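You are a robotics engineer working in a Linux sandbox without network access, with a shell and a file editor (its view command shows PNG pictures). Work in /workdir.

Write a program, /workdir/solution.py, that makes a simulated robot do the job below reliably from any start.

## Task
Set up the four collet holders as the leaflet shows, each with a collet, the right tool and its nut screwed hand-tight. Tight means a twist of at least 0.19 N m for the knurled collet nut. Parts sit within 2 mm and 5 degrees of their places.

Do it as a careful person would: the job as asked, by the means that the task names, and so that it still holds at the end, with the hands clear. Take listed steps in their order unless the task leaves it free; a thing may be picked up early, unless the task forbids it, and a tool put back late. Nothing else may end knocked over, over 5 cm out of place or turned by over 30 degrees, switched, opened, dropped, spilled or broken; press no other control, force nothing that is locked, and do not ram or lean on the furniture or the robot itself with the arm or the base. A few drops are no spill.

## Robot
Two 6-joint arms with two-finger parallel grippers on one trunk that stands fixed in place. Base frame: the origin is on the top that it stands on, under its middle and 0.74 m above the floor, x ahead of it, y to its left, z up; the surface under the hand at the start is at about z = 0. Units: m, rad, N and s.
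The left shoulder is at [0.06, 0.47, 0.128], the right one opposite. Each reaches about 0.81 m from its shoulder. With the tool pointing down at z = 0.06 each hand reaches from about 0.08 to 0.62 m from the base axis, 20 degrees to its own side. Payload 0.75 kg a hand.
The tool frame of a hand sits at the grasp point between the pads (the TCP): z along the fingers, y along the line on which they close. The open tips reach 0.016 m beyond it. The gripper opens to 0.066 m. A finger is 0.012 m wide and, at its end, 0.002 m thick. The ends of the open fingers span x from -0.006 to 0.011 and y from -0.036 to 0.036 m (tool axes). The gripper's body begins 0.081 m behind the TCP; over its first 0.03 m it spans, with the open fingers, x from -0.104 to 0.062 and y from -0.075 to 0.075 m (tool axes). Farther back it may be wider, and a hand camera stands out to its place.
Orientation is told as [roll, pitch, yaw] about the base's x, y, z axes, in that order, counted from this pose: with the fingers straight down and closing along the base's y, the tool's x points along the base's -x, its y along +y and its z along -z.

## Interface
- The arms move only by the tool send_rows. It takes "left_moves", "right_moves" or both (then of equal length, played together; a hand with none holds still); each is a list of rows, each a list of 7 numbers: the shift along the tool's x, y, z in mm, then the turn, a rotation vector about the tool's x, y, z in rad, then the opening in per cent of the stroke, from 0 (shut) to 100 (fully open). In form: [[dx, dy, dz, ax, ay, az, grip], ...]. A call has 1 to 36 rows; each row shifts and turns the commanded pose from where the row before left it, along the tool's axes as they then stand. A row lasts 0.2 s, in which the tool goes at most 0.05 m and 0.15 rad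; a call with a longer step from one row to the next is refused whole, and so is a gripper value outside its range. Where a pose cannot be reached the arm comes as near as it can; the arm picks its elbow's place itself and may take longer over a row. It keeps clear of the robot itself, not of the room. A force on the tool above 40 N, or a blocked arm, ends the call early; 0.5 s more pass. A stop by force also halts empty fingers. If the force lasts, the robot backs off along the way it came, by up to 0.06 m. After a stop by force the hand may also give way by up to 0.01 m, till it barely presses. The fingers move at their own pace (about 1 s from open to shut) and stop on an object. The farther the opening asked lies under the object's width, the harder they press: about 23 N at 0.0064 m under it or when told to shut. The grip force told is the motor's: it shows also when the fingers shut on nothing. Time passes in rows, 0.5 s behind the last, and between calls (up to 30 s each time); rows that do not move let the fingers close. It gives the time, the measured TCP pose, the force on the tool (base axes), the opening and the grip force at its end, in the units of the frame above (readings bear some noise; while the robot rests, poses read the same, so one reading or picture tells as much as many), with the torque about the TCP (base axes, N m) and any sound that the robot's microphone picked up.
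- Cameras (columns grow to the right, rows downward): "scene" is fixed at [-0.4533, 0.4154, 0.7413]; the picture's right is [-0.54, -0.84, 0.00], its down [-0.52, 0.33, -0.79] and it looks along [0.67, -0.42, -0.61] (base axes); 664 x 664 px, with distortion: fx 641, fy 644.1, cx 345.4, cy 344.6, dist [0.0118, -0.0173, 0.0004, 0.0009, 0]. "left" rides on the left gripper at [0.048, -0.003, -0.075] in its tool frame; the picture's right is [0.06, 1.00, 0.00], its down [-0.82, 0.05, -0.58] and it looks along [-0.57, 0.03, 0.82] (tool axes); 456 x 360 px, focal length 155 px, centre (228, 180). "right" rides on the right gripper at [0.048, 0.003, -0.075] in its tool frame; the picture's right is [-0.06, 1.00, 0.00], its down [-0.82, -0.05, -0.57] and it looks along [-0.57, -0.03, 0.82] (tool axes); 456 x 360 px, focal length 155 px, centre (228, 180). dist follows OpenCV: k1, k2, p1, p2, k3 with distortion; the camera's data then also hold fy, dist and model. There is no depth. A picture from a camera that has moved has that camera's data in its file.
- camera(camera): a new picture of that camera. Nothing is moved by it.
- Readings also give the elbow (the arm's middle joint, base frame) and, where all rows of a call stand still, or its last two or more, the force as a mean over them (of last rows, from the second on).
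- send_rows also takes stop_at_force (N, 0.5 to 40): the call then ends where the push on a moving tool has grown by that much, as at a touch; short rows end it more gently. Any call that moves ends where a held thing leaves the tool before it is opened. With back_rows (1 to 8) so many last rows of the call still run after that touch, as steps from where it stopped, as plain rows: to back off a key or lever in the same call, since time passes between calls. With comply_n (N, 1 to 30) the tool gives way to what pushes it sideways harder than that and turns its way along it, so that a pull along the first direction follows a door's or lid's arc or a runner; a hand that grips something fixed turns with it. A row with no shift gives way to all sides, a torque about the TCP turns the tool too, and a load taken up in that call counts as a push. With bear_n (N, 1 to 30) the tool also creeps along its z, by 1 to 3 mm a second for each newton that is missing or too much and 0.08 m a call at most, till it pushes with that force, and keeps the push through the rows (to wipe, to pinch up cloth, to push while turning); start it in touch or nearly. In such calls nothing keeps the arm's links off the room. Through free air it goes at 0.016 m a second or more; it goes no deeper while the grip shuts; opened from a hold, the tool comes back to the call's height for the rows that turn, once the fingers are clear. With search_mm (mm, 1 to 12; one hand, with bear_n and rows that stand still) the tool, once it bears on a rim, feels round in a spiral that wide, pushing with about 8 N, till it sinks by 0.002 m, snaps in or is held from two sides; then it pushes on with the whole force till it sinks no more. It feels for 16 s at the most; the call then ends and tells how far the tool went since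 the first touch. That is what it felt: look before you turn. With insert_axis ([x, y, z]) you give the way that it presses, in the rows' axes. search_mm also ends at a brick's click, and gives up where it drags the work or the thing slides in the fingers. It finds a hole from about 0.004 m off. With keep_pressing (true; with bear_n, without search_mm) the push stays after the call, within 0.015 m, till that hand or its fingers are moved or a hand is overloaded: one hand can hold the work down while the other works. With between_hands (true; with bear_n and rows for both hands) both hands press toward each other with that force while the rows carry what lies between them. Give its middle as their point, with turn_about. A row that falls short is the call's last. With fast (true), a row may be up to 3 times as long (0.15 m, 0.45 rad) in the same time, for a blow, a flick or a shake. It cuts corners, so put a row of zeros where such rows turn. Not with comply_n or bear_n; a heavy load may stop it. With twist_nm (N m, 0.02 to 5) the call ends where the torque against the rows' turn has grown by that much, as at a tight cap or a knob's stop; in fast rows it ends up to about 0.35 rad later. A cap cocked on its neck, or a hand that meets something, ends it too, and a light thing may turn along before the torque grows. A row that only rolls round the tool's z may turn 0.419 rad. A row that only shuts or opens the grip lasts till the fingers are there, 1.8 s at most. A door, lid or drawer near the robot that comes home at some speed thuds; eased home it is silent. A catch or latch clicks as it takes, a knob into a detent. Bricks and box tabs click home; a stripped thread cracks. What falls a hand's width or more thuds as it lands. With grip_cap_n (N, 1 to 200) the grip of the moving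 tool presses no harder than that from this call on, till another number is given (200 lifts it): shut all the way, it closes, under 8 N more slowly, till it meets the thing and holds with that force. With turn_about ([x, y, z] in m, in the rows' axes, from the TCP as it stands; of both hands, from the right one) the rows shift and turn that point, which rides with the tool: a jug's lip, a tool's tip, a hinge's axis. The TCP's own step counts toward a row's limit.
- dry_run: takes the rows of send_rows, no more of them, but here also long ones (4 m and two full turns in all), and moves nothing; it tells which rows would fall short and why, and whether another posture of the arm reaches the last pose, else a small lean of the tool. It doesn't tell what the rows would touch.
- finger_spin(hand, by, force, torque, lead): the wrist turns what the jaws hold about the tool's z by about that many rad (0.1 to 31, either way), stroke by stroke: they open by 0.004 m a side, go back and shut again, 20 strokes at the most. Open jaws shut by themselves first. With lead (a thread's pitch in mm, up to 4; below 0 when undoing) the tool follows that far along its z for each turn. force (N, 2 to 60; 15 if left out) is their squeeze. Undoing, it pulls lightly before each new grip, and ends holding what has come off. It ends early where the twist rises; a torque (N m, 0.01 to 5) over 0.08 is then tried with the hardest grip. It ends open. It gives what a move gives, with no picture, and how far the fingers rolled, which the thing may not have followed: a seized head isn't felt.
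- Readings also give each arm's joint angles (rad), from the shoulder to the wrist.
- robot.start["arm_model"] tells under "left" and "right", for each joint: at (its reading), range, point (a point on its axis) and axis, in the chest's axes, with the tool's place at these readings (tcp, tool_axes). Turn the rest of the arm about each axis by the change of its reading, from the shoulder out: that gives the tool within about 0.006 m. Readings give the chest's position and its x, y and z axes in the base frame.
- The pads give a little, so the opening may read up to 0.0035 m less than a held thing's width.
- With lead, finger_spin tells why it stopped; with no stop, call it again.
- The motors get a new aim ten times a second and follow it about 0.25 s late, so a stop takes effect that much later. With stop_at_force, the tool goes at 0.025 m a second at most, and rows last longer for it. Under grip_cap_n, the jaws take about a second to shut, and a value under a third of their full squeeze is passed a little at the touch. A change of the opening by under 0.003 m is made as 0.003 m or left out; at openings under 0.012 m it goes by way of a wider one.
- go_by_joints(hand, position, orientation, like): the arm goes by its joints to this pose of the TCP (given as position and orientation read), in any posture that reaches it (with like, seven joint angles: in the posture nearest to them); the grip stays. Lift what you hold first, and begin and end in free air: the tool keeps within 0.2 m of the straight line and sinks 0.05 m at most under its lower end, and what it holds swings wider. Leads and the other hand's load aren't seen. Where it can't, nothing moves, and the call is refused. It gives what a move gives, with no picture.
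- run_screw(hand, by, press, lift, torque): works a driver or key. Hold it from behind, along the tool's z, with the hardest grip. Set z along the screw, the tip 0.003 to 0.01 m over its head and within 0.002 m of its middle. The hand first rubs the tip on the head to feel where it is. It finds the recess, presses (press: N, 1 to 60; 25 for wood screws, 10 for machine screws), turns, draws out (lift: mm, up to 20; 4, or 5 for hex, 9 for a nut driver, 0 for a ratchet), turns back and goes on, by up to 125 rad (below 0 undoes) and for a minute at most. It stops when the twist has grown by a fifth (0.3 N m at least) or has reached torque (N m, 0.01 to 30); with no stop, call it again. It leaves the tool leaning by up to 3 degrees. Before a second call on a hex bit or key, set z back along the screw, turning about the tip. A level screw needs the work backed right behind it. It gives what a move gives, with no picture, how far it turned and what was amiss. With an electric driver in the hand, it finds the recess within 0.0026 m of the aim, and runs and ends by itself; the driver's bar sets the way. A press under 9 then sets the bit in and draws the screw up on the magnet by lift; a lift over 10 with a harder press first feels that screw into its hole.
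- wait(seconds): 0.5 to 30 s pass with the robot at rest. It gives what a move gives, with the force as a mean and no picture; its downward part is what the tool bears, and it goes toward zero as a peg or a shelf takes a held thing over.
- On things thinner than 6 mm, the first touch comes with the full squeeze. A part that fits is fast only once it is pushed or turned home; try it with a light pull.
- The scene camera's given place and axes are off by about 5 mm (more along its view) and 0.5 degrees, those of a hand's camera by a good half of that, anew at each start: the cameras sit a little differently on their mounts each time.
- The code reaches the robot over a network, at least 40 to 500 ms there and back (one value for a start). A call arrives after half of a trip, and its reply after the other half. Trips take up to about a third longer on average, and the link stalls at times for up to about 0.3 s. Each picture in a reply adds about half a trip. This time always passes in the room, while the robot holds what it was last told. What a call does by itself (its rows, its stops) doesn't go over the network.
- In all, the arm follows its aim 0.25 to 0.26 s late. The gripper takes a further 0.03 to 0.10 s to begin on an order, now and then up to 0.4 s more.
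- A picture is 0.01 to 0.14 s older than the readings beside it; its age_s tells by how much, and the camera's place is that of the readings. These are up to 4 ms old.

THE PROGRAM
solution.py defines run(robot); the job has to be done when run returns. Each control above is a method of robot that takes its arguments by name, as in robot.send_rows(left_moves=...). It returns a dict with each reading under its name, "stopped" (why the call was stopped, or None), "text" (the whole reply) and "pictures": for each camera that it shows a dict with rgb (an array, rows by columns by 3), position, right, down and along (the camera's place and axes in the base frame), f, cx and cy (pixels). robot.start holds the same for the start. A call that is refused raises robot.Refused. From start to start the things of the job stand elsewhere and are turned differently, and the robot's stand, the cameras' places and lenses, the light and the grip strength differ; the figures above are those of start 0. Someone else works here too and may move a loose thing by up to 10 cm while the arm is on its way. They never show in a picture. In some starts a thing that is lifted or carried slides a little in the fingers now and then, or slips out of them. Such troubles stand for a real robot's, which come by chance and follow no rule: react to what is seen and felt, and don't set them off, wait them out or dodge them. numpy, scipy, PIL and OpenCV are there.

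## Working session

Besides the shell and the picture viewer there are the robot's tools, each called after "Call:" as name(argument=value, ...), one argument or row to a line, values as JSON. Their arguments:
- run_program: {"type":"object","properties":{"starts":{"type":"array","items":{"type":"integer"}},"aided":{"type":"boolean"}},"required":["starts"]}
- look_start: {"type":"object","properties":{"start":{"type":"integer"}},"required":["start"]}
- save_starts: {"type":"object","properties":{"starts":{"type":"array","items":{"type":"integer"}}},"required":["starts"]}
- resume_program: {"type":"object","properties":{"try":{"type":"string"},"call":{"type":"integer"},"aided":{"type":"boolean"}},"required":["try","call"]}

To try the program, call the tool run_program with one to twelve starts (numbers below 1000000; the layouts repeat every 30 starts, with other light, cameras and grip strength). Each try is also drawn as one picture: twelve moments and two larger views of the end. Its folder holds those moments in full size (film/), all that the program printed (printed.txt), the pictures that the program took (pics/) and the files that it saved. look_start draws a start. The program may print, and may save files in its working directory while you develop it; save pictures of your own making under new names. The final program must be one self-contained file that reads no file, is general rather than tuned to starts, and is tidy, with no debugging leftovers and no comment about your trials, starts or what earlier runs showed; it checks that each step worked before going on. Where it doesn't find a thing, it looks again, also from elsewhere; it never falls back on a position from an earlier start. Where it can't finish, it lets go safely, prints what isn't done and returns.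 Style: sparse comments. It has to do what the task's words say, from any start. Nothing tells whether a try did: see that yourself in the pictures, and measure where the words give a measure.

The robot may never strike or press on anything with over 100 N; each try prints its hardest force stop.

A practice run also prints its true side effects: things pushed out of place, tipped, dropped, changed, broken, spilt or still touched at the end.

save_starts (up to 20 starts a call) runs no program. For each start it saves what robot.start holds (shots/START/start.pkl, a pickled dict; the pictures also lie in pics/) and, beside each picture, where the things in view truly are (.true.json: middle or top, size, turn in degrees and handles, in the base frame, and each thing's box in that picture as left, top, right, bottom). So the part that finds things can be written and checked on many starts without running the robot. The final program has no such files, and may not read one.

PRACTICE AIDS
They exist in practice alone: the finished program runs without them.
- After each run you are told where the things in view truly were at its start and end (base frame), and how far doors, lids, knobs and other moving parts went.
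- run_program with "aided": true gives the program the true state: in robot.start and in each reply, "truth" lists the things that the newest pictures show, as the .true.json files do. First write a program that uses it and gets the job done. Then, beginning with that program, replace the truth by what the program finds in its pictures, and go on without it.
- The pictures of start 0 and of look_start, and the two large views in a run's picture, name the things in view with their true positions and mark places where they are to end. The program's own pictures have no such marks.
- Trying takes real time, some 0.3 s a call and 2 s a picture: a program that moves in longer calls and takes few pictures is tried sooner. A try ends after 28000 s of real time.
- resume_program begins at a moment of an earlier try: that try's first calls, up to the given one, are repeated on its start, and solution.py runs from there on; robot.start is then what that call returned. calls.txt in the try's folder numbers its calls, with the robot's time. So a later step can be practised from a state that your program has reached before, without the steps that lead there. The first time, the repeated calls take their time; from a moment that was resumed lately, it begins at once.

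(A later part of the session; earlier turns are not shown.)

```bash
cd /workdir; cat dev/p4.py dev/p5.py
```

```text
from p3 import *  #DEV


# ---------------------------------------------------------------- the bench

FEET = np.array([[0.06, 0.47, 0], [0.06, -0.47, 0]])    # of the arms
MAST = Pose(0.08 * UP, turn([0, -0.32, 0])).out(column(0.025, -0.03, 0.45, 0.012))    # the arms avoid it themselves


class Part:
    """A collet, tool or nut; its frame is on the surface under it and points along it when it lies."""

    def __init__(self, kind, frame, posture=UPRIGHT):
        self.kind, self.frame, self.posture = kind, frame, posture
        self.laid_out = False           # by a hand, so that it lies flat and free

    @property
    def pose(self):
        return resting(self.kind, tilt_of(self.kind, self.posture), self.frame)

    @property
    def in_block(self):
        return self.kind in TOOLS and self.posture == UPRIGHT

    def points(self):
        return self.pose.out(column(self.kind.radius, 0, self.kind.height))

    def is_near(self, place, distance):
        return norm(level(place - self.frame.p)) < distance


def fit_frame(picture, outline, frame, prior):
    """Fits a level thing's place, and its yaw if the prior has a fourth number; gives the frame and the fit."""
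    def moved(x):
        return frame.moved(np.r_[x[:3], 0, 0, x[3:].sum()])

    def model(x):
        seen = picture.pose.inverse() @ moved(x)
        return outline(seen.inverse().p), seen

    fit = Fit(picture, model, prior)
    trace("frame", picture, fit)  #DEV
    return moved(fit.x), fit


def fit_standing(picture, part, spread, sink=MM):
    """A standing collet or nut as a picture shows it, and how well it shows."""
    def fit(posture):
        frame, found = fit_frame(picture, partial(part_outline, part.kind, posture), part.frame, [spread, spread, sink])
        return Part(part.kind, frame, posture), found.score * min(1, found.seen / 20)

    found, score = fit(part.posture)
    if part.kind is NUT and picture.steepness(found.points()) > 0.5:
        posture = INVERTED if bore_is_wide(picture, found.frame) else UPRIGHT
        if posture != part.posture:
            return fit(posture)
    return found, score


def borne_out(part, pictures):
    """Whether the steepest of some other pictures agrees; from its head, a lying collet looks like a standing one."""
    points = part.points()
    picture = max(pictures, key=lambda view: view.steepness(points), default=None)
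    if part.kind is NUT or picture is None or picture.steepness(points) < 0.65:
        return True
    return fit_standing(picture, part, 4 * MM)[1] > 0.55


def fit_block(picture, height, frame, spread):
    """A block's frame as a picture shows it, or None."""
    prior = [spread, spread, 1.3 * MM, 10 * spread]
    frame, fit = fit_frame(picture, partial(block_outline, height), Pose(level(frame.p), frame.R), prior)
    return frame if fit.score * min(1, fit.seen / 40) > 0.4 else None


class Bench:
    """What stands where."""

    def __init__(self, calibration):
        self.calibration = calibration
        self.leaflet, self.blocks, self.parts = None, {}, []
        self.loads = [[] for _ in range(4)]
        self.lifted, self.mistaken = [], []     # parts once taken up, and those that another look did not bear out

    def holder(self, index):
        return self.calibration.rack().out(holder_place(index))

    def seat(self, index, kind, rise=0.0):
        return standing(*self.holder(index)[:2], z=kind.seat + rise)

    def rim(self, index):
        """The height of what stands highest on a holder."""
        return max([NOSE_Z] + [kind.seat + kind.height for kind in self.loads[index]])

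    def cylinders(self):
        return [[(kind.radius + MM, kind.seat, kind.seat + kind.height) for kind in load] for load in self.loads]

    def missing(self, kind):
        """How many of a kind are neither in a holder nor known to be on the bench."""
        known = [other for load in self.loads for other in load] + [part.kind for part in self.parts]
        return (1 if kind in TOOLS else 4) - known.count(kind)

    def solids(self, skip=None):
        """Points on each thing that a hand has to keep clear of; skip is a part or a block's frame."""
        rack = self.calibration.rack()
        clouds = [column(0.045, 0, 0.045, 0.01), rack.out(box(*RACK)), rack.out(box(0.02, RACK[1] + 0.015, 0.006))]
        clouds += [foot + column(0.115, 0, 0.012, 0.012) for foot in FEET]
        clouds.append(rack.out(sheet([WALL, -0.7, 0], [0, 1.4, 0], 0.45 * UP, 0.03)))
        for index, load in enumerate(self.cylinders()):
            shapes = [(FLANGE_R, RACK[2], FLANGE_Z), (NOSE_R, FLANGE_Z, NOSE_Z), *load]
            clouds += [self.holder(index) + column(*shape) for shape in shapes]
        clouds += [frame.out(box(BLOCK_HALF, BLOCK_HALF, height))
                   for height, frame in self.blocks.items() if frame is not skip]
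        clouds += [part.points() for part in self.parts if part is not skip]
        return clouds + self.paper(LEAFLET_HALF)

    def paper(self, half):
        points = sheet([-0.008, -half, 0], [0, 2 * half, 0], LEAFLET_TOP, 0.012)
        return [self.leaflet.out(points)] if self.leaflet else []

    def points(self, skip=None):
        return np.vstack(self.solids(skip))

    def bare(self, picture, clouds=(), skip=None):
        """A copy of a picture without the things that are known, and without some more clouds of points."""
        picture = copy(picture)
        picture.free = picture.free.copy()
        for cloud in [MAST, *self.solids(skip), *self.paper(LEAFLET_HALF + 0.03), *clouds]:
            picture.cover(picture.pose.into(cloud))
        picture.free = cv2.erode(picture.free, np.ones((3, 3)))
        return picture

    def on_block(self, height, places):
        return height in self.blocks and within(self.blocks[height], BLOCK_HALF, BLOCK_HALF, places)

    def is_open(self, places):
        """Whether a loose part can be at a place, or at each of several."""
        rack = self.calibration.rack()
        taken = within(rack, RACK[0] + 0.004, RACK[1] + 0.004, places) | self.on_block(TOOL_BLOCK, places)
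        taken |= norm(places[..., :2], axis=-1) < 0.05
        for foot in FEET:
            taken |= norm((places - foot)[..., :2], axis=-1) < 0.12
            taken |= within(standing(-0.14, foot[1]), 0.2, 0.1, places)
        if self.leaflet:
            taken |= within(self.leaflet @ standing(0.3, 0), 0.3, LEAFLET_HALF, places)
        return within(rack, WALL - 0.07, 0.6, places) & ~taken

    def free_places(self, arm, count):
        """The roomiest places on an arm's half of the bench."""
        places = lattice([0.27, 0.16 * arm.sign, 0], 0.21, 0.03).reshape(-1, 3)
        room = cKDTree(self.points()[:, :2]).query(places[:, :2])[0]
        rating = np.minimum(room, 0.1) - 0.15 * norm(places - [0.25, 0.2 * arm.sign, 0], axis=1)
        return [places[k] for k in np.argsort(-rating) if room[k] > 0.045 and self.is_open(places[k])][:count]

    def note_parts(self, pictures, doubted=(), least=0.58):
        """Adds the standing collets and nuts that the pictures show, except where some doubted ones were."""
        for kind, z in ((NUT, 0.018), (COLLET, 0.034)):
            seen = [(picture.steepness(place[None]), place, picture)
                    for picture in pictures for place in spots(picture, kind, z) if self.is_open(place)]
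            for steepness, place, picture in sorted(seen, key=lambda sighting: -sighting[0]):
                near = (part.is_near(place, 0.6 * part.kind.radius + kind.radius) for part in [*self.parts, *doubted])
                if steepness > 0.55 and not any(near):
                    floor = 0.010 if self.on_block(COLLET_BLOCK, place) else 0.0
                    part, score = fit_standing(picture, Part(kind, standing(*place[:2], z=floor)), 4 * MM)
                    if score > least:
                        sure = borne_out(part, [other for other in pictures if other is not picture])
                        (self.parts if sure else self.mistaken).append(part)
                        say("noted" if sure else "doubted", self, part)  #DEV

    def note_blocks(self, pictures):
        """Finds the blocks; the one with the tools lies to the right of the rack."""
        for frame in guess_blocks(pictures):
            height = TOOL_BLOCK if self.calibration.rack().into(frame.p)[1] < 0 else COLLET_BLOCK
            picture = max(pictures, key=lambda view: view.steepness(frame.p[None]))
            self.blocks[height] = fit_block(picture, height, frame, 5 * MM) or frame
            log("block", height, frame.p * 1000, bearing(frame.R[:, 0]) / DEG, self.blocks[height].p * 1000)  #DEV

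    def note_tools(self, pictures):
        """Tells the tools in the block apart by their colours."""
        holes = self.blocks[TOOL_BLOCK].out(BLOCK_HOLES) + 0.007 * UP
        colours = [tip_colour(pictures, hole) for hole in holes]
        if any(colour is None for colour in colours):
            return
        lifted, mistaken = ({part.kind for part in parts} for parts in (self.lifted, self.mistaken))
        waiting = [kind for kind in TOOLS if self.missing(kind) and kind not in lifted & mistaken]
        gaps = [{None: min(colour_gap(colour, BLOCK_COLOUR), colour_gap(colour, BENCH_COLOUR)),
                 **{kind: colour_gap(colour, kind.colour) for kind in waiting}} for colour in colours]

        def cost(order):
            absent = set(waiting) - set(order) - lifted
            return sum(gap[kind] for gap, kind in zip(gaps, order)) + 2 * len(absent)

        order = min(permutations(waiting + [None] * 4, 4), key=cost)
        log("TOOLS", [kind and kind.name[:4] for kind in order], np.array(sorted(map(cost, set(permutations(waiting + [None] * 4, 4))))[:2]))  #DEV
        self.parts += [Part(kind, Pose(hole, np.eye(3))) for hole, kind in zip(holes, order) if kind]
        [say("noted", self, part) for part in self.parts if part.in_block]  #DEV

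    def guess_on_block(self, picture, kind, height):
        """Score and frame of a part that lies on a block; there even a flank that mirrors the bench stands out."""
        block, half = self.blocks[height], BLOCK_HALF - 3 * MM
        view = self.bare(picture, skip=block)
        top = view.hull(view.pose.into(block.out(box(half, half, 0) + height * UP)))
        view.cold = np.where(top & (abs(view.cold) < 0.09), 0.2, view.cold * (view.cold < BLUE))
        score, frame = guess_lying([view], kind, partial(within, block, 0.1, 0.1), level(block.p, height), 0.1, MM)
        return score * within(block, half, half, frame.p), frame

    def note_lying(self, picture, kind, place):
        """Adds and gives the part that a close picture shows lying near a place, if it does."""
        blocks = [height for height, block in self.blocks.items() if norm(level(block.p - place)) < 0.13]
        guesses = [self.guess_on_block(picture, kind, height) for height in blocks if self.refit(picture, height)]
        score, frame = guess_lying([self.bare(picture)], kind, self.is_open, level(place), 0.12, MM)
        guesses.append((score * (norm(level(frame.p - place)) < 0.07), frame))
        score, frame = max(guesses, key=lambda guess: guess[0])
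        log("LYING", kind.name, "score %.2f" % score, frame.p * 1000, bearing(frame.R[:, 0]) / DEG)  #DEV
        if score < 0.55:
            return None
        if kind in TOOLS and not tip_ahead(picture, kind, frame.shifted(kind.radius * UP)):
            frame = frame @ standing(0, 0, np.pi)
        self.parts.append(Part(kind, frame, LYING))
        say("noted", self, self.parts[-1])  #DEV
        return self.parts[-1]

    def refit(self, picture, height, spread=6 * MM):
        """Corrects the place of a block and its tools from a close picture; tells whether it is there."""
        old = self.blocks[height]
        new = fit_block(picture, height, old, spread)
        if new:
            self.blocks[height] = new
            for part in self.parts:
                if part.in_block and height == TOOL_BLOCK:
                    part.frame = Pose(new.out(old.into(part.frame.p)), part.frame.R)
        return new is not None

    def locate(self, picture, part, spread):
        """Corrects a standing part's place from a close picture; tells whether it is there."""
        if part.in_block:
            return self.refit(picture, TOOL_BLOCK, spread)
        found, score = fit_standing(picture, part, spread, min(spread, 2 * MM))
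        there = score > (0.33 if part.kind is NUT else 0.48)
        if there:
            part.frame, part.posture = found.frame, found.posture
        return there

    def seated_height(self, picture, index, kind):
        """How far a collet or nut stands above its seat in a holder, or None where none shows."""
        frame, fit = fit_frame(picture, partial(part_outline, kind, UPRIGHT), self.seat(index, kind), [MM, MM, 4 * MM])
        log("SEATFIT", kind.name, fit.x * 1000, "%.2f" % fit.score)  #DEV
        return frame.p[2] - kind.seat if fit.score > 0.48 else None

    def shows_collet(self, picture, index):
        height = self.seated_height(picture, index, COLLET)
        return height is not None and abs(height) < 3 * MM
from p4 import *  #DEV


# ---------------------------------------------------------------- planning

SPINS = np.arange(24) * 15 * DEG
MARGINS = (0.012, 0.005)
SHOVE = 0.045

# held: the part's pose in the hand, or None if it is shoved; take, put: the hand's poses at the two ends;
# stop: the part's posture if it does not go on to a holder.
Plan = namedtuple("Plan", "arm part held take put stop")


def hold_on(kind, lean, at=None):
    """A part's pose in a hand that leans against its axis and holds it at some height above its foot."""
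    R = attitude(0, lean)
    pad = PAD * [0.5, 1, 1] if kind is NUT else PAD
    return Pose((at or kind.hold) * UP - R @ pad, R).inverse()


def hand_for(like, held, pose):
    """The hand's pose nearest to a given one that has the held part at a pose."""
    R = turn(cross(like.R @ held.R[:, 2], pose.R[:, 2])) @ like.R
    return Pose(pose.p - R @ held.p, R)


def opening_for(kind):
    return 2 * kind.radius + (0.016 if kind is NUT else 0.02)


def spun(pose, spins=SPINS):
    return [pose @ standing(0, 0, spin) for spin in spins]


def headway(part, hand):
    """How far a hand has to rise from its grip for the fingertips to clear the part."""
    return part.points()[:, 2].max() + 0.007 + TIP - hand.p[2]


def hand_gap(hand, opening, points):
    """Room between the hand and some points or the bench; the fingers' share counts double."""
    def gap(*spans):
        return np.sqrt(sum(np.maximum(np.maximum(low - v, v - high), 0) ** 2 for v, low, high in spans).min(initial=1))

    x, y, z = hand.into(points).T
    y, depth = abs(y), np.clip(TIP - z, 0, 0.097)
    fingers = gap((x, -MM - 0.16 * depth, 7 * MM + 0.3 * depth), (z, -0.081, TIP),
                  (y, opening / 2, opening / 2 + np.minimum(3 * MM + 0.55 * depth, 0.042)))
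    body = gap((x, -0.104, 0.062), (y, 0, 0.075), (z, -0.22, -0.081))
    camera = gap((x, 0.03, 0.066), (y, 0, 0.025), (z, -0.1, -0.07))
    bench = hand.out(np.array(list(product((-0.104, 0.066), (-0.075, 0.075), [-0.075]))))[:, 2].min()
    return min(2 * fingers, body, camera, bench)


def travel_gap(hand, opening, load, points):
    """Room for a hand on its way; load is the kind that it holds and its pose in the hand, or None."""
    points = points[norm(points - hand.p, axis=1) < 0.28]
    gap = min(hand_gap(hand, opening, points), 2 * (hand.p[2] - TIP))
    if load:
        kind, pose = load[0], hand @ load[1]
        local = pose.into(points)
        sideways = np.maximum(norm(local[:, :2], axis=1) - kind.radius, 0)
        lengthways = local[:, 2] - np.clip(local[:, 2], 0, kind.height)
        gap = min(gap, np.hypot(2 * sideways, lengthways).min(initial=1), pose.p[2])
    return gap


class Planner:
    """Finds grips and clear ways, and keeps the idle arm out of them."""

    def __init__(self, bench, arms):
        self.bench, self.arms = bench, arms

    def nearest_arms(self, place):
        return sorted(self.arms, key=lambda arm: norm(arm.shoulder - place))

    def route(self, arm, goal, opening, load=None, skip=None, before=()):
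        """Poses up, across and down to a goal that keep clear of everything, or None."""
        start, points = before[-1] if before else arm.pose, self.bench.points(skip)
        a, b = arm.polar(start), arm.polar(goal)
        shares = np.linspace(0, 1, int((abs(b - a) / [0.06, 0.03, 1, 0.1, 0.1, 0.1]).max()) + 3)
        tight = []
        for rise, pull in product((0, 0.03, 0.06, 0.1, 0.15), (0, 0.05, 0.12, -0.08)):
            across = []
            for share in shares:
                way = a + (b - a) * share
                way[1] = max(way[1] - pull * np.sin(np.pi * share), min(way[1], 0.24))
                way[2] = max(a[2], b[2]) + rise
                across.append(arm.above(arm.from_polar(*way), 0))
            gap = min(travel_gap(pose, opening, load, points) for pose in across)
            corners = [start, across[0], *across, across[-1], goal]
            poses = [pose for p, q in zip(corners, corners[1:]) for pose in straight(p, q)]
            if gap > 0.035 and arm.can_follow([*before, *poses]):
                return poses
            if 0.008 < gap <= 0.035:
                tight.append((gap, poses))
        tight.sort(key=lambda option: -option[0])
        return next((poses for _, poses in tight[:8] if arm.can_follow([*before, *poses])), None)

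    def make_way(self, arm):
        for other in self.arms:
            if other is not arm:
                self.park(other)

    def park(self, arm):
        goal = Pose([0.30, 0.47 * arm.sign, 0.28], attitude(0))
        if norm(arm.pose.p - goal.p) > 0.05:
            arm.follow(self.route(arm, goal, arm.opening) or straight(arm.pose, goal))

    def travel(self, arm, goal, skip=None):
        self.make_way(arm)
        poses = self.route(arm, goal, arm.opening or arm.width, arm.part and (arm.part.kind, arm.held), skip)
        if poses is None:
            raise Trouble("there is no clear way")
        arm.follow(poses)

    def best_hand(self, arm, poses, held, opening, rise, margin, points=None, square=False):
        """The clearest hand pose that has the held part at one of some poses and can be come down to."""
        points, rated = self.bench.points() if points is None else points, []
        points = points[norm(points - poses[0].p, axis=1) < 0.33]
        for pose in poses:
            hand = pose @ held.inverse()
            if abs(hand.R[2, 1]) < 0.05 and hand.R[2, 2] < -0.45 and arm.headroom(hand) > rise:
                yaw = abs(arm.polar(hand)[3])
                gap = min(hand_gap(hand.shifted(z * UP), opening, points) for z in (0, 0.015, 0.035, 0.06))
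                if gap > margin and yaw < 2.8:
                    along_rack = abs(hand.R[:, 1] @ self.bench.calibration.rack().R[:, 1])
                    rated.append((min(gap, 0.025) - 0.003 * yaw + 0.012 * along_rack * square, hand))
        rated.sort(key=lambda option: -option[0])
        if rated:
            self.make_way(arm)
        return next((hand for _, hand in rated[:10] if arm.can_reach(hand, rise)), None)

    def seat_hand(self, arm, index, kind, held, margin):
        seat = self.bench.seat(index, kind, 4 * MM)
        rise = self.bench.rim(index) + 0.012 - seat.p[2]
        return self.best_hand(arm, spun(seat), held, opening_for(kind), rise, margin, square=True)

    def take_hand(self, arm, part, held, margin):
        points = self.bench.points(part)
        above = points[points[:, 2] > part.frame.p[2] + 3 * MM]
        return self.best_hand(arm, spun(part.pose), held, opening_for(part.kind), 0.07, margin, above)

    def connects(self, plan, rise):
        """Whether there are ways to the part and from there to above where it goes."""
        arm, part, held, take, put, _ = plan
        self.make_way(arm)
        there = self.route(arm, arm.above(take, headway(part, take) + 0.035), opening_for(part.kind), None, part)
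        return there and self.route(arm, arm.above(put, rise), 2 * part.kind.radius, (part.kind, held), part,
                                    [*there, take, take.shifted(0.045 * UP)])

    def direct(self, parts, index):
        """A plan that brings one of some parts straight to a holder."""
        seats = {}
        for margin, part in product(MARGINS, parts):
            kind = part.kind
            if part.posture == UPRIGHT:
                leans = (0, 10, -10, 20, 30, 38, 45, 52) + (() if kind in TOOLS else (-20, -30))
            else:
                leans = (-46, -52, 54, 60) if kind in TOOLS and part.laid_out else ()
            for lean, arm in product(leans, self.nearest_arms(self.bench.holder(index))):
                held = hold_on(kind, lean * DEG)
                if (arm, lean, margin) not in seats:
                    seats[arm, lean, margin] = self.seat_hand(arm, index, kind, held, margin)
                put = seats[arm, lean, margin]
                plan = Plan(arm, part, held, put and self.take_hand(arm, part, held, margin), put, None)
                if plan.take and self.connects(plan, self.bench.rim(index) + 0.026 - kind.seat):
                    return plan
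        return None

    def rest_hands(self, arm, part, held, tilt, margin):
        """Hand poses that set a held part down at roomy places; one that will lie is laid so that it can be raised."""
        kind, lies = part.kind, abs(np.cos(tilt)) < 0.7
        sideways = np.radians([[90], [-90], [120], [-120], [60], [-60], [150], [-150], [180], [30], [-30]])
        for place, yaws in product(self.bench.free_places(arm, 4), sideways if lies else [SPINS]):
            frames = [standing(*place[:2], bearing(arm.shoulder - place) + yaw) for yaw in yaws]
            poses = [pose for frame in frames for pose in spun(resting(kind, tilt, frame), (0, np.pi))]
            hand = self.best_hand(arm, poses, held, opening_for(kind), 0.06, margin, self.bench.points(part))
            laid = Part(kind, frames[0], LYING)
            if hand and (not lies or self.take_hand(arm, laid, hold_on(kind, -46 * DEG), margin)):
                yield hand

    def relay(self, parts):
        """A plan that sets one of some parts down at a roomy place, turned toward upright where that can be."""
        for raised, margin, part in product((1, 0), MARGINS, parts):
            kind, posture = part.kind, part.posture - raised
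            if posture < (LYING if kind in TOOLS else UPRIGHT):
                continue
            tilt = tilt_of(kind, posture) + 10 * DEG * raised
            halfway = (tilt + tilt_of(kind, part.posture)) / 2
            heights = (0.5, 0.3, 0.7, 0.13, 0.87) if kind in TOOLS else (0.5,)
            for arm, share, lean, side in product(self.nearest_arms(part.frame.p), heights, (4, 9, -15, 20), (-1, 1)):
                held = hold_on(kind, side * halfway + lean * DEG, share * kind.height)
                take = self.take_hand(arm, part, held, margin)
                for put in self.rest_hands(arm, part, held, tilt, margin) if take else ():
                    plan = Plan(arm, part, held, take, put, posture)
                    if self.connects(plan, 0.06):
                        return plan
        return None

    def ways_out(self, part):
        """Directions in which a lying part is free to slide, the roomiest first, each with its extent that way."""
        points, ways = self.bench.points(part), []
        tree = cKDTree(points[points[:, 2] < 0.04, :2])
        spine = part.pose.out(np.outer(np.linspace(0, part.kind.height, 15), UP))
        for axis, sign in product((0, 1), (1, -1)):
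            way, extent = sign * part.frame.R[:, axis], part.kind.radius if axis else part.kind.height / 2
            room = np.array([tree.query((spine + way * far)[:, :2])[0] for far in np.linspace(0, SHOVE, 8)])
            end = part.frame.p + SHOVE * way
            if room.min() > min(room[0].min(), part.kind.radius) - 1.5 * MM and self.bench.is_open(end):
                ways.append((np.minimum(room[-1], 0.05).mean() - 0.1 * norm(end - [0.22, 0, 0]), way, extent))
        return [way[1:] for way in sorted(ways, key=lambda way: -way[0])]

    def shove(self, parts):
        """A plan that pushes one of some lying parts out of a cramped place with the shut fingertips."""
        lying = [part for part in parts if part.posture == LYING and not part.frame.p[2]]
        for margin, part in product((0.008, 0.003), lying):
            arms, others = self.nearest_arms(part.frame.p), self.bench.points(part)
            for (way, extent), back in product(self.ways_out(part), (0.01, 0.02)):
                start, stroke = part.frame.shifted(-(extent + back) * way), (SHOVE + back - 0.005) * way
                swept = np.vstack([part.points(), *(others - share * stroke for share in np.linspace(0, 1, 5))])
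                for lean, arm in product((0, 15, -15, 35, -35), arms):
                    tips = hold_on(part.kind, lean * DEG, 0.009)
                    take = self.best_hand(arm, spun(start), tips, 0, 0.07, margin, swept)
                    put = take and take.shifted(stroke)
                    if put and arm.can_reach(put, 0.07) and self.route(arm, arm.above(take, 0.07), arm.width):
                        return Plan(arm, part, None, take, put, LYING)
        return None

    def plan(self, kind, index):
        """The next move toward having a part of a kind in a holder; the outer holders get the outer parts."""
        waiting = [other for other, load in enumerate(self.bench.loads) if kind not in load]
        side = 1 if index == min(waiting) else -1
        parts = [part for part in self.bench.parts if part.kind is kind]
        parts.sort(key=lambda part: -side * part.frame.p[1])
        plan = self.direct(parts, index) or self.relay(parts) or self.shove(parts)
        if plan is None:
            raise Trouble(f"no {kind.name} is within reach" if parts else f"no {kind.name} was found")
        if plan.held is None: log("PLAN shove", kind.name, plan.arm.side, plan.part.frame.p * 1000, (plan.put.p - plan.take.p) * 1000, "take", plan.arm.polar(plan.take)[3:] / DEG); return plan  #DEV
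        log("PLAN", kind.name, index, plan.arm.side, "posture", plan.part.posture, "stop", plan.stop, "lean %.0f" % (np.arctan2(-plan.held.R[0, 2], -plan.held.R[2, 2]) / DEG), "at", plan.part.frame.p * 1000, "take", plan.arm.polar(plan.take)[3:] / DEG, "put", plan.arm.polar(plan.put)[3:] / DEG, "gaps %.0f %.0f" % tuple(1000 * hand_gap(h, opening_for(kind), self.bench.points(plan.part)) for h in (plan.take, plan.put)))  #DEV
        return plan
```

```bash
cd /workdir; cat dev/p6.py dev/p7.py
```

```text
from p5 import *  #DEV


# ---------------------------------------------------------------- looking round

# x, y, z, yaw and lean of the left hand; the right one mirrors them.
RACK_VIEWS = ((0.28, 0.10, 0.3, 0, 0), (0.24, 0.04, 0.3, 0.3, 0), (0.34, 0.06, 0.3, -0.3, 0),
              (0.28, 0.16, 0.3, -1.5, 0))
BENCH_VIEWS = ((0.30, 0.12, 0.27, 0, 0.4), (0.24, 0.02, 0.25, -1.57, 0), (0.24, 0.18, 0.25, -1.57, 0),
               (0.26, 0.35, 0.25, -1.57, 0))
WIDE_VIEWS = ((0.36, 0.56, 0.3, 0.6, 0.2), (0.46, 0.32, 0.27, -0.4, 0), (0.40, 0.08, 0.27, -0.6, 0),
              (0.05, 0.22, 0.25, -2.2, 0))


class Scout:
    """Takes the hand cameras round and fills in the bench."""

    def __init__(self, planner):
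        self.planner, self.bench, self.arms = planner, planner.bench, planner.arms
        self.pictures = []

    def view(self, arm, x, y, z, yaw=0.0, lean=0.0):
        """A picture from a place, or from as near to it as is safe; None where the hand cannot go there."""
        goal, points = Pose([x, y, z], attitude(yaw, lean)), self.bench.points()
        for _ in range(20):
            if arm.headroom(goal) > 0.01 and hand_gap(goal, STROKE, points) > 0.03:
                return self.picture_from(arm, goal)
            goal = goal.shifted(0.01 * unit(level(arm.shoulder - goal.p)))
        return None

    def picture_from(self, arm, goal):
        arm.opening = STROKE
        try:
            self.planner.travel(arm, goal)
        except Trouble:
            log("no view", goal.p)  #DEV
            return None
        return arm.look()

    def views(self, arm, views):
        for x, y, z, yaw, lean in views:
            picture = self.view(arm, x, y * arm.sign, z, yaw * arm.sign, lean)
            if picture:
                yield picture

    def look_at(self, place):
        """A close picture from above a place, or None."""
        for height, lean, arm in product((0.065, 0.11, 0.16), (-0.25, 0.1), self.planner.nearest_arms(place)):
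            held = Pose([0.02, 0, height], attitude(0, lean)).inverse()
            hand = self.planner.best_hand(arm, spun(Pose(place, np.eye(3))), held, STROKE, 0.02, 0.02)
            if hand and self.planner.route(arm, hand, STROKE):
                return self.picture_from(arm, hand)
        return None

    def calibrate(self, arm):
        """Finds the rack and learns the arm's errors from it."""
        loads = self.bench.cylinders()
        first = next((picture for picture in self.views(arm, RACK_VIEWS) if arm.find_rack(picture, loads)), None)
        if first is None:
            raise Trouble("the rack was not found")
        pictures = [first]
        for x, y, z, yaw in ((0, 0.06, 0.17, -0.6), (0.02, 0.10, 0.17, 0.5), (-0.02, 0.2, 0.24, -1.4)):
            picture = self.view(arm, *self.bench.calibration.rack().out(np.array([x, y * arm.sign, z])), yaw * arm.sign)
            if picture:
                arm.sight_rack(picture, loads)
                pictures.append(picture)
        return pictures

    def survey(self, first=False):
        bench, pictures = self.bench, self.pictures
        pictures.clear()
        for arm in self.arms:
            pictures += self.calibrate(arm) if first else []
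            pictures += self.views(arm, BENCH_VIEWS)
        for picture in pictures:
            picture.arm.place(picture)
        bench.leaflet = guess_leaflet(pictures) or bench.leaflet
        log("leaflet", bench.leaflet and (bench.leaflet.p * 1000, bearing(bench.leaflet.R[:, 0]) / DEG), "rack", bench.calibration.x[:3] * 1000)  #DEV
        bench.parts = []
        bench.note_blocks(pictures)
        bench.note_parts(pictures, bench.mistaken)
        self.study_tools()
        if any(bench.missing(kind) > 0 for kind in KINDS):
            for arm in self.arms[::-1]:
                pictures += self.views(arm, WIDE_VIEWS)
            if len(bench.blocks) < 2:
                bench.note_blocks(pictures)
                self.study_tools()
            bench.note_parts(pictures, bench.mistaken)
            for part in bench.mistaken[::-1]:
                if bench.missing(part.kind) > 0 and not part.in_block:
                    self.examine(part.kind, level(part.frame.p))
            for kind in KINDS:
                self.search(kind)
        log("SURVEY missing", [bench.missing(kind) for kind in KINDS])  #DEV

    def study_tools(self):
        bench, pictures = self.bench, []
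        if TOOL_BLOCK in bench.blocks and any(bench.missing(kind) for kind in TOOLS):
            for yaw in (0.0, 1.0, -0.8, 1.8):
                block = bench.blocks[TOOL_BLOCK]
                arm = self.planner.nearest_arms(block.p)[0]
                picture = self.view(arm, *level(block.p + 0.03 * heading(yaw), 0.16), yaw)
                frame = picture and fit_block(picture, TOOL_BLOCK, block, 8 * MM)
                if frame:
                    bench.blocks[TOOL_BLOCK] = frame
                    pictures.append(picture)
                if len(pictures) == 2:
                    break
            bench.note_tools(pictures)

    def search(self, kind):
        """Takes close looks at the blocks and at what may be a fallen part, till none of its kind is missing."""
        bench, tried = self.bench, []
        for height in sorted(bench.blocks, reverse=kind in TOOLS):
            if bench.missing(kind) > 0:
                self.examine(kind, level(bench.blocks[height].p, height + 0.03))
        while bench.missing(kind) > 0 and len(tried) < 5:
            bare = [bench.bare(picture, tried) for picture in self.pictures]
            score, frame = guess_lying(bare, kind, bench.is_open, np.array([0.25, 0, 0]), 0.6, 3 * MM)
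            log("SEARCH", kind.name, "%.2f" % score, frame.p * 1000)  #DEV
            if score < 0.3:
                break
            tried.append(frame.p + column(0.03, 0, 0.01))
            self.examine(kind, frame.p)

    def examine(self, kind, place):
        """Notes what stands at a place, or the part of a kind that lies there."""
        bench, picture = self.bench, self.look_at(place)
        if picture is None:
            return None
        if within(bench.calibration.rack(), RACK[0] + 0.06, RACK[1] + 0.06, place):
            picture.arm.sight_rack(picture, bench.cylinders())
        self.pictures.append(picture)
        bench.note_parts([picture], least=0.5)
        return bench.note_lying(picture, kind, place) if bench.missing(kind) > 0 else None
from p6 import *  #DEV


# ---------------------------------------------------------------- the job

FEELING_ROUND = np.array([(0, 0), (-1, 0), (1.5, 0), (0, 2), (0, -2), (-3, 0), (3.5, 0), (0, 0)]) * MM
SNUG, TIGHT = 0.22, 0.36        # twists as read, which holds up to 0.13 N m of the wrist's own friction
SHORT_STROKE, LONG_STROKE = 0.4, 2.0


class Job:
    def __init__(self, robot):
        calibration = Calibration()
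        self.bench = Bench(calibration)
        self.arms = [Arm(robot, side, calibration) for side in ("left", "right")]
        self.planner = Planner(self.bench, self.arms)
        self.scout = Scout(self.planner)
        self.tight = []

    def sight(self, arm):
        """Looks at the held part and the rack."""
        picture = arm.look()
        if arm.part:
            arm.check_hold(picture)
            if arm.part.kind in FLUTED:
                arm.check_tilt(picture)
            body = column(arm.part.kind.radius + 1.5 * MM, 0, arm.part.kind.height)
            picture.cover((arm.mount.inverse() @ arm.held).out(body))
            say("hold", self, arm)  #DEV
        arm.sight_rack(picture, self.bench.cylinders())
        return picture

    def approach(self, plan):
        """Brings the open fingers round the part; False where a close look calls for a new plan."""
        bench, (arm, part, held, take, _, _) = self.bench, plan
        kind, posture, clear = part.kind, part.posture, headway(part, take)

        def grasp(rise=0.0):
            return hand_for(take, held, part.pose).shifted(rise * UP)

        arm.opening = opening_for(kind)
        self.planner.travel(arm, arm.above(take, clear + 0.035), part)
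        if posture == LYING:
            arm.settle(grasp(clear), 1.2 * MM)
            low = grasp().out(PAD)[2]
            z = arm.lower(lambda z: grasp(z - low), low + 3 * MM, low - 6 * MM * (kind in TOOLS))
            if kind in TOOLS:
                floor = z + ((FINGER - PAD) @ arm.pose.R[2]).min()
                log("FLOOR %.1f" % (floor * 1000))  #DEV
                if floor > part.frame.p[2] + 6 * MM:
                    raise Trouble(f"the fingers met something beside the {kind.name}")
                part.frame.p[2] = floor
            return True
        for spread, rise, tolerance in ((8 * MM, clear, 2 * MM), (2 * MM, 0, 2 * MM), (1.5 * MM, 0, 0.7 * MM)):
            picture = arm.look()
            there = bench.locate(picture, part, spread)
            say("located %d" % there if rise else "located" if spread < 2 * MM else "near", self, part)  #DEV
            if not there:
                bench.parts.remove(part)
                bench.mistaken.append(part)
            if rise or not there:
                bench.note_parts([picture])
            if not there and bench.missing(kind) > 0:
                raise Trouble(f"the {kind.name} is not where it was")
            if not there or part.posture != posture or hand_gap(grasp(), arm.opening, bench.points(part)) < 2 * MM:
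                return False
            arm.settle(grasp(rise), tolerance)
        return True

    def pick(self, plan):
        """Grips and lifts the planned part; False where a new plan is needed."""
        arm, part, kind = plan.arm, plan.part, plan.part.kind
        if not self.approach(plan):
            return False
        if not arm.shuts_on(kind):
            if part.in_block:
                self.bench.mistaken.append(part)
            raise Trouble(f"the {kind.name} was missed")
        if kind is COLLET and part.posture == UPRIGHT and plan.stop is None and arm.width < 0.0224:
            part.posture = INVERTED
            arm.release(opening_for(kind), 0.04)
            return False
        picture = arm.look()
        if part.posture != LYING:
            self.bench.locate(picture, part, 1.5 * MM)
        self.bench.parts.remove(part)
        self.bench.lifted.append(part)
        arm.take(part, plan.held, picture)
        say("gripped", self, arm)  #DEV
        arm.follow([arm.pose.shifted(z * UP) for z in (0.005, 0.012, 0.02, 0.03, 0.045)])
        arm.check_hold(arm.look())
        say("lifted", self, arm)  #DEV
        return True

    def insert(self, arm, hand, index, mouth, end):
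        """Lowers the held part into a holder, trying round about where it stands on the mouth."""
        rim, aside, rise = self.bench.rim(index), np.zeros(3), 0.045 if arm.part.kind in FLUTED else 0.03

        def over(z):
            return hand_for(hand, arm.held, Pose(level(self.bench.holder(index), z) + aside, np.eye(3)))

        self.planner.travel(arm, arm.above(over(rim), rise))
        for x, y in FEELING_ROUND:
            self.sight(arm)
            aside = x * cross(UP, hand.R[:, 1]) + y * level(hand.R[:, 1])
            arm.settle(over(rim + 0.007), 1.5 * MM)
            self.sight(arm)
            arm.settle(over(rim + 0.006))
            say("over", self, arm)  #DEV
            z = arm.lower(over, mouth, end)
            if z < (mouth + end) / 2 + MM:
                if norm(arm.miss(over(z))[:2]) > 5.5 * MM:
                    raise Trouble(f"the {arm.part.kind.name} slid off the holder")
                kind = arm.part.kind; aside = np.zeros(3); e = arm.miss(over(z)); ax = np.array([cross(UP, hand.R[:, 1]), level(hand.R[:, 1])])  #DEV
                log("ERR", kind.name, arm.side, "lean %.0f" % (np.arccos(-hand.R[2, 2]) / DEG), ax @ e[:3] * 1000, "tilt", ax @ e[3:] / DEG, "z %.1f" % (z * 1000))  #DEV
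                return
            log("BLOCKED at", z)  #DEV
            arm.move(arm.pose.shifted((rim + 0.007 - z) * UP), 0.005)
            arm.move(arm.above(over(rim), rise))
        raise Trouble(f"the {arm.part.kind.name} does not go in")

    def seat(self, plan, index):
        """Puts the held part into a holder, lets go and makes sure that it is there."""
        bench, arm, kind = self.bench, plan.arm, plan.part.kind
        mouth, end = (NOSE_Z + 0.003, kind.seat + 0.005) if kind is NUT else (bench.rim(index), kind.seat + 0.002)
        self.insert(arm, plan.put, index, mouth, end)
        if kind is COLLET:
            arm.release(opening_for(kind), 0.02)
            seated = bench.shows_collet(self.sight(arm), index)
        else:
            arm.release(opening_for(kind))
            seated = self.feels(arm, kind, hand_for(plan.put, plan.held, bench.seat(index, kind, end - kind.seat)))
        if not seated:
            raise Trouble(f"the {kind.name} does not sit in T{index + 1}")
        bench.loads[index].append(kind)
        say("SEATED", self, Part(kind, bench.seat(index, kind)))  #DEV

    def feels(self, arm, kind, hand):
        """Whether the fingers find a kind of part at a pose."""
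        arm.settle(hand, 1.5 * MM)
        there = arm.shuts_on(kind)
        log("FEELS", kind.name, arm.width)  #DEV
        arm.release(opening_for(kind), 0.02)
        return there

    def set_down(self, arm, hand, pose):
        """Lowers the held part onto the surface under a pose and lets go."""
        def over(z):
            return hand_for(hand, arm.held, Pose(level(pose.p, z), pose.R))

        self.planner.travel(arm, arm.above(over(pose.p[2]), 0.06))
        arm.settle(over(pose.p[2] + 0.015), 2 * MM)
        arm.lower(over, pose.p[2] + 2 * MM, pose.p[2] - 5 * MM)
        arm.release(opening_for(arm.part.kind), 0.05)

    def relay(self, plan):
        kind, pose = plan.part.kind, plan.put @ plan.held
        self.set_down(plan.arm, plan.put, pose)
        lying = self.scout.examine(kind, level(pose.out(kind.height / 2 * UP)))
        if lying:
            lying.laid_out = True
            if plan.part.laid_out and plan.stop == LYING and lying.frame.R[:, 0] @ pose.R[:, 2] < -0.7:
                lying.frame = lying.frame @ standing(0, 0, np.pi)

    def shove(self, plan):
        arm, part, stroke, low = plan.arm, plan.part, plan.put.p - plan.take.p, plan.take.out(PAD)[2]
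        arm.opening = 0
        self.planner.travel(arm, arm.above(plan.take, 0.07))
        try:
            arm.settle(plan.take.shifted(0.04 * UP), 1.2 * MM)
            arm.lower(lambda z: plan.take.shifted((z - low) * UP), low + 3 * MM, low)
            arm.move(arm.pose.shifted(stroke), 0.003)
        finally:
            arm.rise(0.07)
        self.bench.parts.remove(part)
        self.scout.examine(part.kind, part.frame.p + stroke)

    def let_go(self, plan):
        """Frees the hand after a trouble; a part that it still holds is laid down where there is room."""
        arm, part = plan.arm, plan.part
        if arm.holds():
            tilts = np.radians([90, 70, 55]) if part.kind in TOOLS else [tilt_of(part.kind, part.posture)]
            with suppress(Trouble):
                arm.rise(0.04)
                hand = next((hand for tilt in tilts
                             for hand in self.planner.rest_hands(arm, part, arm.held, tilt, MARGINS[-1])), None)
                if hand:
                    self.set_down(arm, hand, hand @ arm.held)
        if arm.holds():
            here = arm.pose
            with suppress(Trouble):
                arm.lower(lambda z: here.shifted((z - here.out(arm.point)[2]) * UP), 0, 0)
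        arm.release(opening_for(part.kind), 0.05)

    def reach_holder(self, index, kind, opening):
        """Brings the nearer hand upright over a holder; gives the arm and its pose there by the part's height."""
        bench, held = self.bench, hold_on(kind, 0)
        arm = self.planner.nearest_arms(bench.holder(index))[0]

        def around(rise, yaw=None):
            yaw = bearing(-arm.pose.R[:, 0]) if yaw is None else yaw
            return bench.seat(index, kind, rise) @ standing(0, 0, yaw) @ held.inverse()

        arm.opening = opening
        if norm(arm.pose.p - around(0).p) > 0.04 or arm.pose.R[2, 2] > -0.99:
            self.planner.travel(arm, arm.above(around(0, 0), kind.height - kind.hold + 0.02))
            self.sight(arm)
        return arm, around

    def fell_in(self, kind, index):
        """Whether a part that left the fingers has landed in its holder."""
        arm, around = self.reach_holder(index, kind, opening_for(kind))
        felt = self.feels(arm, kind, around(0.004))
        return felt and (kind is not COLLET or self.bench.shows_collet(self.sight(arm), index))

    def mount(self, kind, index):
        """Gets a part of a kind into a holder; after a trouble it looks round again and starts afresh."""
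        bench, troubles = self.bench, 0
        for _ in range(12):
            plan = None
            try:
                plan = self.planner.plan(kind, index)
                if plan.held is None:
                    self.shove(plan)
                elif self.pick(plan):
                    if plan.stop is None:
                        return self.seat(plan, index)
                    self.relay(plan)
            except Trouble as trouble:
                print(f"T{index + 1}: {trouble}")
                log("TROUBLE", kind.name, index, trouble)  #DEV
                troubles += 1 if plan else 2
                if plan:
                    loose = plan.part in bench.lifted and not plan.arm.holds()
                    self.let_go(plan)
                    if loose and plan.stop is None and self.fell_in(kind, index):
                        log("FELL IN")  #DEV
                        return bench.loads[index].append(kind)
                if troubles > 5:
                    break
                self.scout.survey()
        raise Trouble(f"no {kind.name} could be put in")

    def tighten(self, index, longest):
        """Screws a nut down stroke by stroke, then twists it with fresh grips till it is surely tight."""
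        opening, turned, peaks, snug = 2 * NUT.radius + 0.01, 0.0, [], False
        arm, around = self.reach_holder(index, NUT, opening)
        arm.settle(around(0.0045), 1.5 * MM)
        try:
            while turned < 40 and len(peaks) < 4 and max(peaks, default=0) < TIGHT:
                if not snug or arm.wrist > 2:
                    arm.roll(-2.8 - arm.wrist)
                arm.settle(around(max(0, 0.0045 - turned * 0.24 * MM)), 1.2 * MM)
                if not arm.shuts_on(NUT):
                    raise Trouble("the nut is not between the fingers")
                if snug:
                    peaks.append(arm.strain(TIGHT))
                    snug = peaks[-1] > SNUG
                    log("PEAK", peaks[-1])  #DEV
                while arm.wrist < 2.5 and not snug:
                    angle = min(np.clip(17.5 - turned, SHORT_STROKE, longest), 2.85 - arm.wrist)
                    arm.roll(angle, 0.3 * MM * angle)
                    turned, snug = turned + angle, arm.twist > SNUG
                log("STROKE turned %.1f" % turned, "twist", arm.twist, "snug", snug)  #DEV
                arm.grip(opening)
        finally:
            arm.release(opening, 0.025)
        log("TIGHT turned %.1f" % turned, "peaks", peaks)  #DEV
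        height = self.bench.seated_height(self.sight(arm), index, NUT)
        say("tight", self, Part(NUT, self.bench.seat(index, NUT)))  #DEV
        if max(peaks, default=0) < TIGHT - 0.05:
            raise Trouble("the nut does not get tight")
        if height is not None and height > 2.5 * MM:
            raise Trouble("the nut is tight but stands too high")
        self.tight.append(index)

    def screw_on(self, index):
        self.mount(NUT, index)
        try:
            self.tighten(index, LONG_STROKE)
        except Trouble as trouble:
            print(f"T{index + 1}: {trouble}")
            log("TROUBLE tighten", index, trouble)  #DEV
            self.tighten(index, SHORT_STROKE)

    def work(self):
        """Goes through each stage twice, so that a step that failed is tried again once the others are done."""
        self.scout.survey(first=True)
        steps = 2 * [(0, index, partial(self.mount, COLLET)) for index in (3, 2, 1, 0)]
        steps += 2 * [(1, index, partial(self.mount, TOOLS[index])) for index in (3, 2, 0, 1)]
        steps += 2 * [(2, index, self.screw_on) for index in range(4)]
        for stage, index, step in steps:
            if len(self.bench.loads[index]) == stage:
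                try:
                    step(index)
                except Trouble as trouble:
                    print(f"T{index + 1}: {trouble}")
                    log("GAVE UP", index, trouble)  #DEV

    def finish(self):
        for arm in self.arms:
            with suppress(Trouble):
                self.planner.park(arm)
        for index, load in enumerate(self.bench.loads):
            left = [kind.name for kind in (COLLET, TOOLS[index], NUT) if kind not in load]
            if left:
                print(f"Not done: T{index + 1} lacks its {', '.join(left)}.")
            elif index not in self.tight:
                print(f"Not done: the nut of T{index + 1} is not known to be tight.")
        if len(self.tight) == 4:
            print("All four holders are set up.")


def run(robot):
    job = Job(robot)
    try:
        job.work()
    except Trouble as trouble:
        print(f"Stopped: {trouble}")
    job.finish()
```

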